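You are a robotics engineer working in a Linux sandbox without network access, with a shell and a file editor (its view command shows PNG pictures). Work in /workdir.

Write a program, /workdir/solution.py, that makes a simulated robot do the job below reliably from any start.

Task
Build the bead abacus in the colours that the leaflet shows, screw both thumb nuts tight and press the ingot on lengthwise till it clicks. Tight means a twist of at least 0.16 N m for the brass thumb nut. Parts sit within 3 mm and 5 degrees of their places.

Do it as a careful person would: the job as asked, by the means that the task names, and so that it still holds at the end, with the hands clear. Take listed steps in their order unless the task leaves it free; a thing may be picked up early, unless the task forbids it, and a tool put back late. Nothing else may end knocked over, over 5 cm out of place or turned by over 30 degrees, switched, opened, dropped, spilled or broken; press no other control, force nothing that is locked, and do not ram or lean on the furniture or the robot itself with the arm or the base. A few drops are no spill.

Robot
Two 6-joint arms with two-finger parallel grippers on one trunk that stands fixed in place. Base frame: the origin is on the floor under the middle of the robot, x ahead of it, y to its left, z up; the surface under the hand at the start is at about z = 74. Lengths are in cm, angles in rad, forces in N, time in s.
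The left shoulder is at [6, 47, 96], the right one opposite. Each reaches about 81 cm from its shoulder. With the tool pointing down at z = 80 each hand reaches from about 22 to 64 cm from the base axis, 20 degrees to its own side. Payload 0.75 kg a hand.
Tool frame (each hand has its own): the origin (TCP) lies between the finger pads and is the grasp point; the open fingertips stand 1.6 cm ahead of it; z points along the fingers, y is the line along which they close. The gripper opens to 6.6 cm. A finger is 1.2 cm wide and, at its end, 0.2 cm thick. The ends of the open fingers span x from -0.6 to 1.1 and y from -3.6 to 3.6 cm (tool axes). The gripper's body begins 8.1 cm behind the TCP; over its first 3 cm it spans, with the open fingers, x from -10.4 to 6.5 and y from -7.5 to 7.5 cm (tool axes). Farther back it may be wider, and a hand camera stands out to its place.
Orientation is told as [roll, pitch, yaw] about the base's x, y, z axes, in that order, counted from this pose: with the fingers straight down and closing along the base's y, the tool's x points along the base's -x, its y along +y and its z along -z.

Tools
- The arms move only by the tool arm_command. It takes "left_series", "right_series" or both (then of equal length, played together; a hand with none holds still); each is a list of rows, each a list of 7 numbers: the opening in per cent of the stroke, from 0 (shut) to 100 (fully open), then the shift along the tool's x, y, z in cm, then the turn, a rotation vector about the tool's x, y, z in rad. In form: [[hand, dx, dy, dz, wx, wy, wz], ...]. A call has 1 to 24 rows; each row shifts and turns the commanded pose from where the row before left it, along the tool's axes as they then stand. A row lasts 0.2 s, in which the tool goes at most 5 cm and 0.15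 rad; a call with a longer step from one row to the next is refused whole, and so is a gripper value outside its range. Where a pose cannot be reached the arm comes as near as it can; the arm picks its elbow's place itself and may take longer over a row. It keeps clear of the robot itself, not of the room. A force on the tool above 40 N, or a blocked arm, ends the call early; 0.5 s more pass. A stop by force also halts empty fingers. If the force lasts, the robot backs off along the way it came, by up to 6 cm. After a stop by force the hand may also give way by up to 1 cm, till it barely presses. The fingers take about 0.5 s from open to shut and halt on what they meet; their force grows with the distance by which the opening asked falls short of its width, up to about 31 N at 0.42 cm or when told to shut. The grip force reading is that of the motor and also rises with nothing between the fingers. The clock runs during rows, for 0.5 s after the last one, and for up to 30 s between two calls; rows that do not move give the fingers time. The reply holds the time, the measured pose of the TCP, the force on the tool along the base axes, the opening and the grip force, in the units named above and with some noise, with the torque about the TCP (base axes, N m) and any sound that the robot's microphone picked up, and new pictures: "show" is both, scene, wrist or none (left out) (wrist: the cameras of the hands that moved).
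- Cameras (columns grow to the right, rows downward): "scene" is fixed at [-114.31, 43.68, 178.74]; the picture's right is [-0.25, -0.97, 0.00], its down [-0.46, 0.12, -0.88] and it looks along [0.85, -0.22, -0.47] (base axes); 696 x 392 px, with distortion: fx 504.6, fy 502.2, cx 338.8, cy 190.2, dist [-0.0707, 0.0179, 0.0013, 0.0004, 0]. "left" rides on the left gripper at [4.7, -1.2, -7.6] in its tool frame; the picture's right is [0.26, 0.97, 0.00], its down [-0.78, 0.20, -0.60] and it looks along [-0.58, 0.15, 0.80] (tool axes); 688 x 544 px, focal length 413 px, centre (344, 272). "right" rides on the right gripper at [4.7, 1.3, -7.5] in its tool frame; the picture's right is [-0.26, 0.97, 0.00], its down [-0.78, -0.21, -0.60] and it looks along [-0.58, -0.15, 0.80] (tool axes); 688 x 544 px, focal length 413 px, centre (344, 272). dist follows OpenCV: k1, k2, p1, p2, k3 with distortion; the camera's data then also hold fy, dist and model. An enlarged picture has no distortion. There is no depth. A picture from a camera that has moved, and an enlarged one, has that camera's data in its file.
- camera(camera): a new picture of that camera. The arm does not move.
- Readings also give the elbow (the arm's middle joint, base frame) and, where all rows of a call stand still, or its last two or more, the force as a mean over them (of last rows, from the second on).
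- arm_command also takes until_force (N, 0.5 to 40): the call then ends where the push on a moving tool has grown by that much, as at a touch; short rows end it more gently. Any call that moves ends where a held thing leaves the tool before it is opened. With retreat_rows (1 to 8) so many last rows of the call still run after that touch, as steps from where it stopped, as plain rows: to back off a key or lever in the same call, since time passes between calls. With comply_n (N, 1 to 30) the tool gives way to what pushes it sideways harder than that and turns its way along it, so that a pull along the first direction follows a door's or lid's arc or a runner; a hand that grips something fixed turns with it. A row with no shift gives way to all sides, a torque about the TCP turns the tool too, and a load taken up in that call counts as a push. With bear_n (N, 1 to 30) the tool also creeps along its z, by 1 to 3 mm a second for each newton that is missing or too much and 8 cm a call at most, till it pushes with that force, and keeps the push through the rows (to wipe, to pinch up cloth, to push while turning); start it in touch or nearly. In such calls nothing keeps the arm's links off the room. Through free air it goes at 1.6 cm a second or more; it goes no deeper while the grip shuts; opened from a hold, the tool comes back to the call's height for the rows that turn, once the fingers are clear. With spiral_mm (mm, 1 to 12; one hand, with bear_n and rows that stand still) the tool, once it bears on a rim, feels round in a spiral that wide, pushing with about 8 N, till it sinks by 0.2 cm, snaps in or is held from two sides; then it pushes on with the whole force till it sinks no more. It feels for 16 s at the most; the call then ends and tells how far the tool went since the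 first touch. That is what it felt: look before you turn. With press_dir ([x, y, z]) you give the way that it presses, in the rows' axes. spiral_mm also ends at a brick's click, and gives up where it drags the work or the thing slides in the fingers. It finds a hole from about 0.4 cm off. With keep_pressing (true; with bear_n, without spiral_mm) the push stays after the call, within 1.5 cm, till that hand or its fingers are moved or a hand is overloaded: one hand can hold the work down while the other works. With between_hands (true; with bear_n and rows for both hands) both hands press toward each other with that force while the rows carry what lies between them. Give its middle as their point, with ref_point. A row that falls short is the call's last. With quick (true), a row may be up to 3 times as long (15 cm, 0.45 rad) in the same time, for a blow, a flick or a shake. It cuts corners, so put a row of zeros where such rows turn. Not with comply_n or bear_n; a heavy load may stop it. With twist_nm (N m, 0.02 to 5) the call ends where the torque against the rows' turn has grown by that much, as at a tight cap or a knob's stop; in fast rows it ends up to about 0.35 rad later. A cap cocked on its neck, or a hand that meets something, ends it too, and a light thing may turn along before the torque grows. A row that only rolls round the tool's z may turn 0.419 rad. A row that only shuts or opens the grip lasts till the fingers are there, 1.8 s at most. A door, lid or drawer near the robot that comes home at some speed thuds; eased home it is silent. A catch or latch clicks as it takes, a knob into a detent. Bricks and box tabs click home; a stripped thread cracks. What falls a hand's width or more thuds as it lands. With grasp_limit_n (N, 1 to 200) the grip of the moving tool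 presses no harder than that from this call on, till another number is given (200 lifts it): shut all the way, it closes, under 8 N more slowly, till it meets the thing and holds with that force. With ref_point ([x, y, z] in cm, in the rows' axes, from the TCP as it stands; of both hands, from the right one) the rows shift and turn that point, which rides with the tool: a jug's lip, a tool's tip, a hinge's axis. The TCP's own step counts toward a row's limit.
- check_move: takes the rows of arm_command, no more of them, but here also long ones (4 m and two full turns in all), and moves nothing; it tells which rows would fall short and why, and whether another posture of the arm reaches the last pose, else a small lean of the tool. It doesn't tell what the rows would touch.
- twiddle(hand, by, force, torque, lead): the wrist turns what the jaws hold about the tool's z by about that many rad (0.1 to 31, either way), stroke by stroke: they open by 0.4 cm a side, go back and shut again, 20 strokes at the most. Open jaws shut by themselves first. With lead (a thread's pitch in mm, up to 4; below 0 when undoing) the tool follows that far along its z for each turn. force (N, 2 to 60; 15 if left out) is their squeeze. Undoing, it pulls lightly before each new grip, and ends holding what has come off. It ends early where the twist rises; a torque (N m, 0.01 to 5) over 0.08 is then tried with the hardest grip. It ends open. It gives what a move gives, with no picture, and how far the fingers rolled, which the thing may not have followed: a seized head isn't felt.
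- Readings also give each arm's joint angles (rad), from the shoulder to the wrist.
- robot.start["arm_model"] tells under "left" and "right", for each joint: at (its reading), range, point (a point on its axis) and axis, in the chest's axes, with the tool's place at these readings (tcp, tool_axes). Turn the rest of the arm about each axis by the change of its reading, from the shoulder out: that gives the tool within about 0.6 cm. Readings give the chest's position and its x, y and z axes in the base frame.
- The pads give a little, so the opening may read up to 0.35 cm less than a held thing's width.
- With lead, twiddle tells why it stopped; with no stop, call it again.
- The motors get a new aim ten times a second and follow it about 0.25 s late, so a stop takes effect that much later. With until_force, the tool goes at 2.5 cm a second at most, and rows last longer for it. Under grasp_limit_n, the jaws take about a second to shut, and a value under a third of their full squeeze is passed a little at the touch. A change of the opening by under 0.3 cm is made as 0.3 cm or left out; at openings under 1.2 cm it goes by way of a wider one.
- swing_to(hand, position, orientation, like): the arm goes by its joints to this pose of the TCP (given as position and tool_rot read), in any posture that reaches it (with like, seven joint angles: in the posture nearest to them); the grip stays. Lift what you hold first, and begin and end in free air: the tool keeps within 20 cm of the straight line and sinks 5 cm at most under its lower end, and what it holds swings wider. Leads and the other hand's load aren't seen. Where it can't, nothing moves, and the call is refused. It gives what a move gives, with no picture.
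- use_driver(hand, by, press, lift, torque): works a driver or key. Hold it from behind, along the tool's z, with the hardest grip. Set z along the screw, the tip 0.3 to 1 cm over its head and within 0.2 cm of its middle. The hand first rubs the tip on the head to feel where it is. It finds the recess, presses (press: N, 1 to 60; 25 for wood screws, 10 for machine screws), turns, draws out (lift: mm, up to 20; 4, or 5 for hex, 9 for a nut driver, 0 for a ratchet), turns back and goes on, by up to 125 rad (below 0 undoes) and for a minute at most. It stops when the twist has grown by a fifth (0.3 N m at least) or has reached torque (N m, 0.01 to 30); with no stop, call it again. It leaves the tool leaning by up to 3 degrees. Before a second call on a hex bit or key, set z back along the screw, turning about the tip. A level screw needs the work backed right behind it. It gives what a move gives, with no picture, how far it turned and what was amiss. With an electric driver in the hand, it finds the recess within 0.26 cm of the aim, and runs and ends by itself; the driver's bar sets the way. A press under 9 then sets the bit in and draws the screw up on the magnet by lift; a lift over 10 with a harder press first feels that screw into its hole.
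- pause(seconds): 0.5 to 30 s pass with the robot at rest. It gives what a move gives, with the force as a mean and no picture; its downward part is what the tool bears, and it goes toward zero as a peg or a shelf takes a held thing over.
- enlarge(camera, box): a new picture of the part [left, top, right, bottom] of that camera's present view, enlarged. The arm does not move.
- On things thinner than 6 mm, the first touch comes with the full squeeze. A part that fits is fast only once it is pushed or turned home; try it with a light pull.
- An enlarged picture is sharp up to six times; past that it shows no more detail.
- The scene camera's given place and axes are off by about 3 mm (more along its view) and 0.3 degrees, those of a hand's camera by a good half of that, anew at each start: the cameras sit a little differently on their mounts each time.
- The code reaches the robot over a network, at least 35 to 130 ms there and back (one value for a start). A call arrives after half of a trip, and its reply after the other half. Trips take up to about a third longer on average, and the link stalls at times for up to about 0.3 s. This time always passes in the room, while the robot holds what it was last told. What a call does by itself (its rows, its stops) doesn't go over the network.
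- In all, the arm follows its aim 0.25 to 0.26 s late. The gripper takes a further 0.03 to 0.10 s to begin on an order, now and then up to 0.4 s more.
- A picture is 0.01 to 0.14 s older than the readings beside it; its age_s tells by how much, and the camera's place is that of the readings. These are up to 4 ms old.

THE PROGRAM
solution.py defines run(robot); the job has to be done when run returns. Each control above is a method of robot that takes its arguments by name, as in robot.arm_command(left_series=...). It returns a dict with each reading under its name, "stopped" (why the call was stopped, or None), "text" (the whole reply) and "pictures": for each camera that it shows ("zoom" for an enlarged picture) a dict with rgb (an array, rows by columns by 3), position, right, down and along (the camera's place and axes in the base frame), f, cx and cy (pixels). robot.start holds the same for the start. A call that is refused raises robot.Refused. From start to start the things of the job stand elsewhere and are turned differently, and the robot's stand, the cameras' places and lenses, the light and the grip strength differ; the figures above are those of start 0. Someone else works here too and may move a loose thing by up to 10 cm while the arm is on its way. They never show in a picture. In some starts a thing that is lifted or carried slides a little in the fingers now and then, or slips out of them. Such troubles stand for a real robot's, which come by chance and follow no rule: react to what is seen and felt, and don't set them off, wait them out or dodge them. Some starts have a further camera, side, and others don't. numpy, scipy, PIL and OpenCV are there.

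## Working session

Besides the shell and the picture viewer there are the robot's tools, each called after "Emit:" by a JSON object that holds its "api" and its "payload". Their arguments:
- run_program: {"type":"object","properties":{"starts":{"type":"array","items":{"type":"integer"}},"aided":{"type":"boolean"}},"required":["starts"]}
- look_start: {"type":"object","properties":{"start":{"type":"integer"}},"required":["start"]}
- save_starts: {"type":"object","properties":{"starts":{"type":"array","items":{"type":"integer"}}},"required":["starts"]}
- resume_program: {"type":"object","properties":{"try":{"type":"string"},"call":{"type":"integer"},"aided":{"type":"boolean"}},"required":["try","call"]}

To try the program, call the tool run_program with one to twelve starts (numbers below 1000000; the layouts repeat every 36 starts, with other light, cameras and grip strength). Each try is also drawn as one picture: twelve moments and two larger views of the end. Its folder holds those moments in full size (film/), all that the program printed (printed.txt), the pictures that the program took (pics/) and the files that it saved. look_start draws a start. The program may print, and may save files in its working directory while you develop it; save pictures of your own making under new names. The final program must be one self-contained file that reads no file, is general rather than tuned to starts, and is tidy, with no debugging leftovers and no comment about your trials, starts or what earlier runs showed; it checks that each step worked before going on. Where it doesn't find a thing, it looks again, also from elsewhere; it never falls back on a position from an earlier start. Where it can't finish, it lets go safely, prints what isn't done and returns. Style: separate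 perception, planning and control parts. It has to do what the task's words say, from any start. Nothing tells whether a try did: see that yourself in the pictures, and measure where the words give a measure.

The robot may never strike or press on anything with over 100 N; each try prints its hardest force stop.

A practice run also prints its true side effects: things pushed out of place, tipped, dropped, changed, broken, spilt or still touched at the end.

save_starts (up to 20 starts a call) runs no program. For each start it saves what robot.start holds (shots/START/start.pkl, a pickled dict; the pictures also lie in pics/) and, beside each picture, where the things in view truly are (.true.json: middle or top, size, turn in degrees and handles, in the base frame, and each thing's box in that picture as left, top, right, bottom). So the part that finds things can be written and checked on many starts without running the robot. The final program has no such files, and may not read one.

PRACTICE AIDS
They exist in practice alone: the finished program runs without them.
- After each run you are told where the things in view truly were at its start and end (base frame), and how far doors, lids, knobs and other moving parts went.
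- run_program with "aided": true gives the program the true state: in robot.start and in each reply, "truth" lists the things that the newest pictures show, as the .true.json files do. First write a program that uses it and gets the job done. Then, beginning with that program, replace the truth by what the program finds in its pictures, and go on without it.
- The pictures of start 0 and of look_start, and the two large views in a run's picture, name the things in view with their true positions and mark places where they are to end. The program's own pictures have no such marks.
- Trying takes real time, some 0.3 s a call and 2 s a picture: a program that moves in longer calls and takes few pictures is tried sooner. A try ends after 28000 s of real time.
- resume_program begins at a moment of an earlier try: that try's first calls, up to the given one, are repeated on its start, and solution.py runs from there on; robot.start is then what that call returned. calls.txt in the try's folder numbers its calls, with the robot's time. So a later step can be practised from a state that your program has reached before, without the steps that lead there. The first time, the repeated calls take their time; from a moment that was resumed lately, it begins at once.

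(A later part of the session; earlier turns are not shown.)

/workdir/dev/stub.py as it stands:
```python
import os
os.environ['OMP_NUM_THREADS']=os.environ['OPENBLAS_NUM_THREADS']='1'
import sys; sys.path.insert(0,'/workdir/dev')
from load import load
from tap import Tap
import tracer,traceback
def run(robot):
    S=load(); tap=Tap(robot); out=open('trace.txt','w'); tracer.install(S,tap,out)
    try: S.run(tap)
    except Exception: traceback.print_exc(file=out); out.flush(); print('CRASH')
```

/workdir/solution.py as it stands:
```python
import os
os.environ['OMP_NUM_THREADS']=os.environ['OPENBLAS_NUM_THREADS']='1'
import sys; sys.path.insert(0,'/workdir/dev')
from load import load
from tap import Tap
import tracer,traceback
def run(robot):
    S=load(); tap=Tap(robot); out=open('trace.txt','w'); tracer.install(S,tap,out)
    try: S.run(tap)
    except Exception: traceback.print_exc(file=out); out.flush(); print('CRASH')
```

```bash
cd /workdir; cut -c1-150 runs/016_start100/trace.txt | head -150
```

```text
  31   53.0 CAL True [0.9 0.1 0.1 -1.7 -1.7 1.3][-0.01 -0.23 0.44] [-0.2 0.2 -0.0 0.2 -0.0 -1.9][-0.13 0.07 0.10]
  31   53.0 SURVEY rounds 1 foot [36.0 1.1] 91 {'beam': 1, 'rail': 1, 'yellow': 3, 'red': 5, 'ingot': 1, 'green': 4, 'nut': 2, 'white': 3} mounted 0
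  32   65.5   travel [50 3 105] err [-0.3 -0.1 0.2] 12.5s
  33   65.5 leaflet ['rgr', 'wrw', 'gwg', 'rgr', 'yyy']
  33   65.5 TASK left green [27.1 11.6] tilt 0 cost 0.4 to [40 20]
  34   71.6   travel [27 12 82] err [-0.1 0.0 -0.0] 6.1s
  35   71.6   part green sup 0.99 n 82 [0.05 -0.12 0.04][-0.0 -0.0 -0.0]  -true[0.33 -0.04 0.04]
  37   75.0   settle in 1 [0.04 0.07 -0.05]
  37   75.0   aim off 0.08 in 0 lean 0.1
  38   76.2   grip w 0.00
  38   76.2 !!!! SETBACK in pick : the fingers didn't close on the green
  41   83.7   travel [30 45 104] err [0.0 0.1 0.0] 4.2s
  71  133.3 SURVEY rounds 2 foot [36.0 1.1] 91 {'beam': 1, 'rail': 1, 'ingot': 1, 'yellow': 3, 'white': 3, 'nut': 2, 'red': 5, 'green': 4} mounted 0
  71  133.3 TASK right yellow [24.9 5.9] tilt 10 cost 0.3 to [34 -16]
  72  145.8   travel [26 5 82] err [0.1 -0.1 0.2] 12.5s
  73  145.8   part yellow sup 0.94 n 80 [0.26 -0.23 -0.05][-0.0 -0.0 0.0]  -true[0.43 -0.09 -0.05]
  75  149.2   settle in 1 [0.15 0.08 0.03]
  76  150.3   aim off 0.06 in 1 lean 10.1
  77  151.5   grip w 2.59
  80  161.3   travel [34 -16 80] err [-0.0 -0.1 0.0] 7.4s
  84  168.3 TASK right foot [36.0 1.1] tilt 10 cost 0.6 to [31 0]
  85  173.1   travel [35 0 96] err [-0.1 -0.0 0.2] 4.8s
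  86  173.1   foot sup 0.89 n 278 [0.17 -0.30 -0.26][-0.3 0.0 -0.3]  -true[0.26 -0.06 -0.26]
  88  176.6   settle in 1 [-0.04 0.01 0.07]
  88  176.6   aim off 0.04 in 0 lean 10.1
  89  177.8   grip w 0.55
  91  182.4   travel [31 -0 94] err [-0.1 -0.0 -1.2] 2.0s
  96  195.1   travel [30 -45 104] err [0.1 0.0 -0.0] 4.2s
 126  246.8 SURVEY rounds 3 foot [31.1 -0.0] 90 {'beam': 1, 'rail': 1, 'nut': 2, 'green': 4, 'red': 5, 'white': 3, 'yellow': 3, 'ingot': 1} mounted 0
 126  246.8 TASK right foot [31.1 -0.0] tilt 0 cost 0.5 to [36 -36]
 127  267.5   travel [31 -0 96] err [-0.3 0.0 0.3] 20.7s
 128  267.5   foot sup 0.91 n 342 [0.14 0.01 -0.30][-0.2 0.0 0.2]  -true[0.30 -0.09 -0.30]
 130  270.9   settle in 1 [0.00 0.01 0.09]
 130  270.9   aim off 0.02 in 0 lean 0.1
 131  272.1   grip w 0.55
 134  282.6   travel [36 -36 94] err [-0.2 -0.0 -0.3] 7.8s
 140  292.9   travel [30 -45 104] err [-0.1 0.1 0.1] 1.8s
 170  343.6 SURVEY rounds 4 foot [36.1 -35.8] 90 {'beam': 1, 'rail': 1, 'red': 5, 'ingot': 1, 'yellow': 3, 'green': 4, 'nut': 2, 'white': 3} mounted 0
 170  343.6 TASK right foot [36.1 -35.8] tilt 0 cost 0.5 to [31 0]
 171  351.2   travel [36 -36 96] err [-0.1 -0.0 -0.2] 7.6s
 172  351.2   foot sup 0.93 n 310 [-0.07 -0.14 -0.25][0.0 -0.1 -0.1]  -true[0.17 -0.08 -0.25]
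 174  354.7   settle in 1 [0.06 -0.07 -0.11]
 174  354.7   aim off 0.09 in 0 lean 0.2
 175  355.9   grip w 0.55
 178  365.7   travel [31 0 94] err [-0.0 -0.1 -0.1] 7.4s
 183  378.3   travel [30 -45 104] err [-0.0 -0.1 -0.0] 4.1s
 213  427.6 SURVEY rounds 5 foot [30.8 -0.0] 90 {'beam': 1, 'rail': 1, 'ingot': 1, 'yellow': 3, 'white': 3, 'nut': 2, 'red': 5, 'green': 4} mounted 0
 213  427.6 TASK left red [53.1 23.8] tilt 10 cost 2.0 slot [4.4 2.4]
 214  437.2   travel [52 24 82] err [0.2 0.1 0.1] 9.6s
 215  437.2   part red sup 0.94 n 80 [0.05 -0.18 -0.03][-0.0 -0.0 -0.0]  -true[0.30 -0.18 -0.03]
 217  440.6   settle in 1 [-0.01 -0.00 -0.02]
 217  440.6   aim off 0.01 in 0 lean 10.1
 218  441.8   grip w 2.76
 220  448.3   travel [26 2 95] err [0.1 0.1 -0.2] 4.1s
 221  448.3   held sup 0.95 n 95 [0.25 -0.09 1.90] d[-0.02 -0.09 -0.07][-0.2 0.3 0.0] -true[0.08 -0.06 0.05]
 221  448.3   foot sup 0.87 n 443 [-0.09 -0.14 0.05][-0.1 -0.1 0.1]  -true[0.02 -0.06 0.05]
 223  451.9   settle in 1 [0.06 0.11 0.02]
 224  451.9   held sup 0.92 n 95 [0.21 -0.04 1.90] d[-0.04 0.04 0.00][0.1 -0.1 -0.0] -true[0.13 -0.03 0.12]
 224  451.9   foot sup 0.82 n 343 [0.04 -0.03 0.06][-0.0 0.0 -0.1]  -true[0.05 -0.06 0.06]
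 226  454.2   aim off 0.08 in 2 lean 11.0
 227  456.0   sink 1.63 -> [-0.02 0.16 -1.61] F 0.8
 228  456.0   held sup 0.98 n 94 [0.22 -0.04 1.93] d[0.01 -0.00 0.03][0.0 0.1 -0.0] -true[0.12 -0.07 0.04]
 228  456.0   thread depth 1.02
 229  457.2   sink 0.38 -> [-0.02 0.02 -0.15] F 0.4
 232  461.4 TASK left green [29.5 16.9] tilt 10 cost 0.4 slot [0.0 2.4]
 233  465.3   travel [30 18 82] err [0.0 0.2 -0.0] 3.9s
 234  465.3   part green sup 0.99 n 79 [-0.10 -0.05 0.02][0.0 0.0 -0.0]  -true[0.09 -0.04 0.02]
 236  468.7   settle in 1 [0.14 -0.33 0.11]
 237  469.7   aim off 0.10 in 1 lean 9.3
 238  470.9   grip w 2.62
 240  478.2   travel [28 -2 95] err [0.2 -0.1 0.1] 4.9s
 241  478.2   held sup 0.98 n 86 [0.11 -0.07 1.95] d[0.00 -0.07 -0.10][0.4 -0.2 -0.1] -true[0.05 -0.01 0.09] tilt 2
 241  478.2   foot sup 0.86 n 335 [-0.16 0.06 -0.08][0.1 0.3 0.1]  -true[-0.06 -0.10 -0.08]
 243  481.6   settle in 1 [-0.23 0.06 0.01]
 244  481.6   held sup 0.95 n 86 [0.08 -0.06 1.96] d[-0.03 0.01 0.01][0.5 0.1 -0.2] -true[0.00 -0.07 0.07] tilt 2
 244  481.6   foot sup 0.95 n 279 [-0.01 -0.04 -0.22][-0.1 0.1 0.1]  -true[-0.01 -0.14 -0.22]
 249  486.9   aim off 0.06 in 5 lean 9.0
 250  488.7   sink 1.65 -> [-0.00 -0.07 -1.60] F 0.2
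 251  488.7   held sup 0.96 n 85 [0.08 -0.03 1.95] d[-0.00 0.03 -0.01][0.3 0.8 -0.0] -true[0.11 -0.07 0.14] tilt 2
 251  488.7   thread depth 0.94
 252  490.4   sink 0.46 -> [0.04 -0.01 -0.14] F 2.9
 255  494.9 TASK left red [19.6 15.3] tilt 20 cost 1.2 slot [-4.4 2.4]
 256  500.7   travel [22 15 82] err [-0.1 0.1 -0.2] 5.8s
 257  500.7   part red sup 0.97 n 79 [-0.06 0.05 0.03][-0.0 0.0 -0.0]  -true[0.18 0.16 0.03]
 259  504.1   settle in 1 [0.05 0.03 0.04]
 259  504.1   aim off 0.05 in 0 lean 19.8
 260  505.3   grip w 2.78
 263  514.3   travel [30 -4 95] err [-0.1 -0.1 0.2] 6.5s
 264  514.3   held sup 0.98 n 95 [0.45 -0.06 2.01] d[0.16 -0.06 -0.04][-0.1 0.5 0.1] -true[0.07 -0.06 0.04]
 264  514.3   foot sup 0.96 n 212 [-0.11 0.04 0.09][0.1 0.3 0.0]  -true[-0.07 0.00 0.09]
 266  517.3   settle in 1 [-0.04 0.02 -0.04]
 267  517.3   held sup 0.99 n 97 [0.46 -0.08 2.00] d[0.02 -0.01 -0.01][0.0 0.3 -0.0] -true[0.03 -0.10 0.09]
 267  517.3   foot sup 0.97 n 258 [-0.12 0.07 0.10][0.2 0.4 0.2]  -true[-0.09 0.01 0.10]
 270  520.6   aim off 0.08 in 3 lean 19.9
 271  522.4   sink 1.28 -> [0.04 -0.08 -1.11] F 2.0
 272  522.4   held sup 0.98 n 97 [0.47 -0.07 1.98] d[0.00 0.01 -0.02][-0.0 0.2 0.0] -true[0.06 -0.08 0.07]
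 272  522.4   thread depth 0.81
 273  524.1   sink 0.59 -> [-0.03 0.07 -0.55] F 0.2
 277  530.8   travel [23 0 95] err [-0.1 0.0 0.1] 2.3s
 278  530.8   foot sup 0.88 n 770 [0.02 -0.01 0.02][-0.1 0.3 -0.4]  -true[0.04 -0.03 0.02]
 278  530.8   mounted red sup 0.97 n 32 [-0.02 -0.05 -0.00][0.0 -0.0 -0.0] -true[0.05 -0.05 0.02]
 278  530.8   mounted green sup 0.70 n 37 [0.03 0.00 -0.01][-0.0 0.0 -0.0] -true[0.10 -0.11 0.01]
 278  530.8   mounted red sup 0.97 n 33 [0.01 -0.06 -0.01][0.0 0.0 -0.0] -true[0.07 -0.12 0.01]
 278  530.8 SEEN 3 of 3
 278  530.8 TASK left white [34.4 29.0] tilt 0 cost 0.4 slot [4.4 4.0]
 279  535.3   travel [34 29 82] err [0.0 0.1 0.1] 4.5s
 280  535.3   part white sup 0.99 n 81 [0.04 -0.15 0.02][0.0 0.0 -0.0]  -true[0.32 -0.15 0.02]
 282  538.7   settle in 1 [0.12 0.05 -0.06]
 282  538.7   aim off 0.14 in 0 lean 0.2
 283  539.9   grip w 2.59
 285  546.6   travel [27 2 95] err [-0.2 -0.1 0.1] 4.2s
 286  546.6   held sup 0.98 n 94 [0.14 -0.08 1.80] d[0.01 -0.08 -0.02][-0.1 0.1 0.0] -true[0.02 0.01 0.09]
 286  546.6   foot sup 0.86 n 495 [-0.05 0.01 0.03][-0.0 -0.1 0.0]  -true[0.02 -0.00 0.03]
 288  550.1   settle in 1 [0.08 -0.05 0.47]
 289  550.1   held sup 0.97 n 94 [0.12 -0.06 1.80] d[-0.02 0.02 -0.00][-0.0 -0.0 0.0] -true[0.11 -0.05 0.05]
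 289  550.1   foot sup 0.93 n 352 [0.00 -0.05 -0.05][-0.1 0.3 0.1]  -true[0.05 -0.04 -0.05]
 289  550.1   aim off 0.07 in 0 lean 0.6
 290  552.6   sink 2.21 -> [-0.08 0.15 -2.41] F 0.1
 291  552.6   held sup 0.99 n 94 [0.11 -0.08 1.84] d[-0.01 -0.02 0.04][-0.1 0.0 0.0] -true[0.09 -0.09 0.10]
 291  552.6   thread depth 1.24
 292  553.8   sink 0.16 -> [-0.01 0.05 -0.06] F 0.5
 296  559.2 TASK left red [23.0 -3.0] tilt 0 cost 1.9 slot [0.0 4.0]
 297  564.9   travel [23 -3 82] err [-0.2 -0.1 0.2] 5.7s
 298  564.9   part red sup 0.84 n 82 [-0.08 0.01 -0.02][0.0 0.0 0.0]  -true[-0.05 0.09 -0.02]
 300  568.3   settle in 1 [0.13 0.23 -0.00]
 301  569.3   aim off 0.04 in 1 lean 0.6
 302  570.5   grip w 2.59
 304  577.4   travel [27 -0 95] err [0.1 0.1 -0.0] 4.5s
 305  577.4   held sup 0.97 n 96 [0.13 -0.13 1.62] d[0.13 -0.13 -0.11][-0.4 -0.2 -0.0] -true[0.05 -0.01 0.08]
 305  577.4   foot sup 0.83 n 349 [0.10 0.14 -0.00][-0.1 -0.0 1.6]  -true[-0.01 -0.07 -0.00]
 307  580.7   settle in 1 [0.05 0.08 -0.14]
 308  580.7   held sup 0.98 n 98 [0.15 -0.13 1.63] d[0.01 0.01 0.01][-0.1 0.1 -0.0] -true[0.04 0.05 0.10]
 308  580.7   foot sup 0.88 n 292 [-0.03 0.00 -0.11][0.0 0.2 0.1]  -true[-0.03 -0.05 -0.11]
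 314  587.0   aim off 0.04 in 6 lean 0.3
 315  588.9   sink 1.25 -> [-0.04 0.06 -1.74] F -0.8
 316  588.9   held sup 0.93 n 98 [0.12 -0.16 1.63] d[-0.03 -0.03 0.01][-0.1 -0.2 -0.0] -true[-0.05 0.01 0.11] tilt 2
 316  588.9   thread depth 1.48
 317  590.0   sink 0.00 -> [0.01 -0.01 -0.00] F -0.7
 320  597.9   travel [30 45 104] err [0.2 0.0 0.1] 4.2s
 320  597.9 TASK right white [50.9 -15.0] tilt 10 cost 2.0 slot [-4.4 4.0]
 321  601.5   travel [50 -16 82] err [-0.1 -0.0 0.1] 3.6s
 322  601.5   part white sup 1.00 n 79 [0.01 -0.19 0.00][-0.0 0.0 0.0]  -true[0.06 -0.21 0.00]
 324  604.9   settle in 1 [0.04 -0.06 0.01]
 324  604.9   aim off 0.08 in 0 lean 10.3
 325  606.1   grip w 2.59
 327  612.1   travel [27 -2 95] err [-0.1 0.1 -0.2] 3.6s
 328  612.1   held sup 1.00 n 83 x2 [-0.10 -0.05 1.94] d[-0.40 -0.05 0.01][0.2 -0.6 -0.1] -true[0.23 -0.11 -0.05] tilt 2
 328  612.1   foot sup 0.85 n 536 [0.37 -0.10 -0.20][-0.1 -0.4 -0.0]  -true[0.30 -0.13 -0.20]
 330  615.8   settle in 1 [-0.00 -0.07 0.07]
 331  615.8   held sup 0.99 n 83 [-0.14 -0.01 2.00] d[-0.03 0.04 0.06][0.2 -0.7 -0.1] -true[0.23 -0.12 -0.12] tilt 2
```

```bash
cd /workdir && cut -c1-150 runs/016_start100/trace.txt | grep -n "SETBACK\|SEEN\|SURVEY\|MISS"; cut -c1-150 runs/016_start100/trace.txt | tail -75
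```

```text
2:  31   53.0 SURVEY rounds 1 foot [36.0 1.1] 91 {'beam': 1, 'rail': 1, 'yellow': 3, 'red': 5, 'ingot': 1, 'green': 4, 'nut': 2, 'white': 3} mounted 0
11:  38   76.2 !!!! SETBACK in pick : the fingers didn't close on the green
13:  71  133.3 SURVEY rounds 2 foot [36.0 1.1] 91 {'beam': 1, 'rail': 1, 'ingot': 1, 'yellow': 3, 'white': 3, 'nut': 2, 'red': 5, 'green': 4} mounted 0
29: 126  246.8 SURVEY rounds 3 foot [31.1 -0.0] 90 {'beam': 1, 'rail': 1, 'nut': 2, 'green': 4, 'red': 5, 'white': 3, 'yellow': 3, 'ingot': 1} mounted 0
38: 170  343.6 SURVEY rounds 4 foot [36.1 -35.8] 90 {'beam': 1, 'rail': 1, 'red': 5, 'ingot': 1, 'yellow': 3, 'green': 4, 'nut': 2, 'white': 3} mounted 0
47: 213  427.6 SURVEY rounds 5 foot [30.8 -0.0] 90 {'beam': 1, 'rail': 1, 'ingot': 1, 'yellow': 3, 'white': 3, 'nut': 2, 'red': 5, 'green': 4} mounted 0
104: 278  530.8 SEEN 3 of 3
162: 341  628.5 SEEN 3 of 3
220: 399  718.0 SEEN 3 of 3
278: 458  812.1 SEEN 3 of 3
310: 493  875.4 SEEN 1 of 1
314: 495  879.1 !!!! SETBACK in pick : the yellow part isn't where it was
316: 528  937.6 SURVEY rounds 6 foot [31.1 -0.0] 91 {'rail': 1, 'nut': 2, 'yellow': 3, 'ingot': 1} mounted 13
320: 530  944.6 !!!! SETBACK in pick : the yellow part isn't where it was
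322: 563 1001.8 SURVEY rounds 7 foot [31.1 -0.2] 91 {'rail': 1, 'ingot': 1, 'nut': 2, 'yellow': 3} mounted 13
326: 565 1009.1 !!!! SETBACK in pick : the yellow part isn't where it was
 430  772.1   sink 1.53 -> [-0.13 -0.05 -1.60] F 0.4
 431  772.1   held sup 0.90 n 92 [0.09 -0.07 1.79] d[0.04 -0.01 -0.04][-0.0 0.2 -0.0] -true[0.19 -0.07 -0.09]
 431  772.1   thread depth 1.02
 432  773.3   sink 0.38 -> [-0.00 0.04 -0.15] F 1.4
 436  779.2 TASK right red [27.7 -14.2] tilt 10 cost 0.4 slot [4.4 7.2]
 437  783.0   travel [28 -15 82] err [0.1 -0.0 -0.0] 3.8s
 438  783.0   part red sup 0.88 n 80 [0.15 -0.13 -0.03][-0.0 -0.0 0.0]  -true[0.29 -0.16 -0.03]
 440  786.4   settle in 1 [0.06 0.26 0.05]
 441  787.4   aim off 0.04 in 1 lean 9.4
 442  788.6   grip w 2.74
 444  795.3   travel [31 4 95] err [0.0 -0.2 0.3] 4.2s
 445  795.3   held sup 0.99 n 94 [0.19 -0.05 1.98] d[-0.03 -0.05 -0.00][0.2 0.4 -0.0] -true[0.23 -0.03 -0.17]
 445  795.3   foot sup 0.90 n 257 [-0.04 -0.15 -0.16][-0.5 0.1 -0.2]  -true[0.24 -0.15 -0.16]
 447  798.5   settle in 1 [-0.08 0.08 -0.01]
 448  798.5   held sup 1.00 n 94 [0.19 -0.07 1.96] d[0.00 -0.02 -0.01][0.1 0.3 -0.1] -true[0.31 -0.11 -0.14]
 448  798.5   foot sup 0.82 n 310 [0.01 -0.11 -0.13][-0.4 0.0 0.0]  -true[0.27 -0.14 -0.13]
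 449  799.7   aim off 0.08 in 1 lean 9.5
 450  801.5   sink 1.52 -> [0.01 -0.11 -1.40] F 1.4
 451  801.5   held sup 0.99 n 94 [0.17 -0.08 1.97] d[-0.02 -0.01 0.01][0.1 -0.0 -0.1] -true[0.25 -0.07 -0.15]
 451  801.5   thread depth 0.89
 452  803.1   sink 0.51 -> [-0.03 0.03 -0.39] F 1.3
 457  812.1   travel [23 -2 100] err [0.0 0.2 0.0] 2.8s
 458  812.1   foot sup 0.86 n 678 [-0.11 -0.08 -0.25][-0.2 0.0 0.3]  -true[0.16 -0.13 -0.25]
 458  812.1   mounted red sup 1.00 n 33 [-0.01 -0.03 -0.00][0.0 -0.0 0.0] -true[0.20 -0.15 -0.24]
 458  812.1   mounted green sup 0.97 n 38 [0.06 0.02 -0.01][-0.0 0.0 -0.0] -true[0.14 -0.08 -0.26]
 458  812.1   mounted red sup 1.00 n 37 [-0.04 0.00 -0.02][-0.0 -0.0 -0.0] -true[0.15 -0.08 -0.29]
 458  812.1 SEEN 3 of 3
 459  817.4   travel [30 -45 104] err [0.1 -0.1 0.1] 5.3s
 459  817.4 TASK left beam [51.4 2.9] tilt 20 cost 1.1 to [44 12]
 460  821.4   travel [51 5 82] err [0.1 -0.0 0.4] 4.0s
 461  821.4   part beam sup 1.00 n 213 [-0.04 -0.37 -0.04][-0.0 0.0 -0.1] 
 463  824.9   settle in 1 [0.05 0.03 0.19]
 463  824.9   aim off 0.06 in 0 lean 20.0
 464  826.1   grip w 2.62
 466  830.9   travel [44 12 80] err [0.1 0.4 -0.0] 2.2s
 470  838.6 TASK left beam [44.0 12.0] tilt 0 cost 0.1 slot [0.0 10.6]
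 471  840.5   travel [44 12 82] err [0.0 -0.0 0.1] 1.9s
 472  840.5   part beam sup 1.00 n 239 [0.01 -0.03 -0.06][-0.0 0.0 -0.1] 
 474  843.9   settle in 1 [0.04 -0.03 0.01]
 474  843.9   aim off 0.05 in 0 lean 0.1
 475  845.1   grip w 2.62
 477  851.2   travel [28 -0 95] err [-0.1 -0.0 -0.1] 3.7s
 478  851.2   held sup 0.96 n 212 [-0.02 -0.12 1.92] d[-0.04 -0.12 0.04][-0.0 -0.9 -0.1]
 478  851.2   foot sup 0.95 n 93 [-0.15 0.02 0.01][-0.1 -0.0 -0.1]  -true[0.01 -0.08 0.01]
 480  854.8   settle in 1 [-0.00 -0.09 0.08]
 481  854.8   held sup 0.98 n 214 [0.00 -0.13 1.90] d[0.02 -0.01 -0.02][0.0 0.0 0.0]
 481  854.8   aim off 0.05 in 0 lean 0.6
 482  856.7   sink 1.75 -> [-0.03 0.05 -1.68] F 1.8
 483  856.7   held sup 0.98 n 213 [0.01 -0.13 1.92] d[0.01 -0.01 0.02][0.0 -0.1 -0.1]
 483  856.7   thread depth 0.95
 484  858.9   aim off 0.07 in 0 lean 1.0
 485  861.3   aim off 0.07 in 0 lean 1.0
 486  863.3   aim off 0.06 in 0 lean 0.8
 487  865.1   aim off 0.08 in 0 lean 0.9
 488  866.5   aim off 0.06 in 0 lean 0.9
 492  875.4   travel [23 2 103] err [-0.1 0.1 0.0] 3.3s
 493  875.4   foot sup 0.91 n 619 [0.11 -0.10 0.07][-0.1 0.2 -0.1]  -true[0.16 -0.15 0.07]
 493  875.4   mounted beam sup 0.99 n 171 [0.04 -0.04 -0.05][0.0 0.0 0.0]
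 493  875.4 SEEN 1 of 1
 493  875.4 TASK left yellow [48.6 17.3] tilt 10 cost 0.0 slot [4.4 11.8]
 494  879.1   travel [48 18 82] err [0.1 0.2 0.3] 3.7s
 495  879.1   part yellow sup 0.92 n 79 NONE 
 495  879.1 !!!! SETBACK in pick : the yellow part isn't where it was
 498  885.7   travel [30 45 104] err [-0.0 -0.0 -0.1] 3.2s
 528  937.6 SURVEY rounds 6 foot [31.1 -0.0] 91 {'rail': 1, 'nut': 2, 'yellow': 3, 'ingot': 1} mounted 13
 528  937.6 TASK left yellow [48.6 17.2] tilt 10 cost 2.0 slot [4.4 11.8]
 529  944.6   travel [48 18 82] err [0.0 0.0 0.3] 7.0s
 530  944.6   part yellow sup 0.92 n 79 NONE 
 530  944.6 !!!! SETBACK in pick : the yellow part isn't where it was
 533  951.1   travel [30 45 104] err [-0.0 0.1 0.1] 3.2s
 563 1001.8 SURVEY rounds 7 foot [31.1 -0.2] 91 {'rail': 1, 'ingot': 1, 'nut': 2, 'yellow': 3} mounted 13
 563 1001.8 TASK left yellow [48.6 17.3] tilt 10 cost 2.0 slot [4.4 11.8]
 564 1009.1   travel [48 18 82] err [0.0 0.0 -0.1] 7.3s
 565 1009.1   part yellow sup 0.95 n 81 NONE 
 565 1009.1 !!!! SETBACK in pick : the yellow part isn't where it was
```

```bash
cd /workdir && ls && wc -l src/*.py
```

```text
dev
pics
runs
shots
solution.py
src
start0
tmp
   19 src/a_head.py
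  128 src/b_geometry.py
  118 src/c_shapes.py
  178 src/d_view.py
  177 src/e_finding.py
  141 src/f_scene.py
   61 src/f_seen_close.py
  439 src/g_planning.py
  211 src/h_arm.py
  259 src/i_hand.py
  170 src/j_job.py
 1901 total
```

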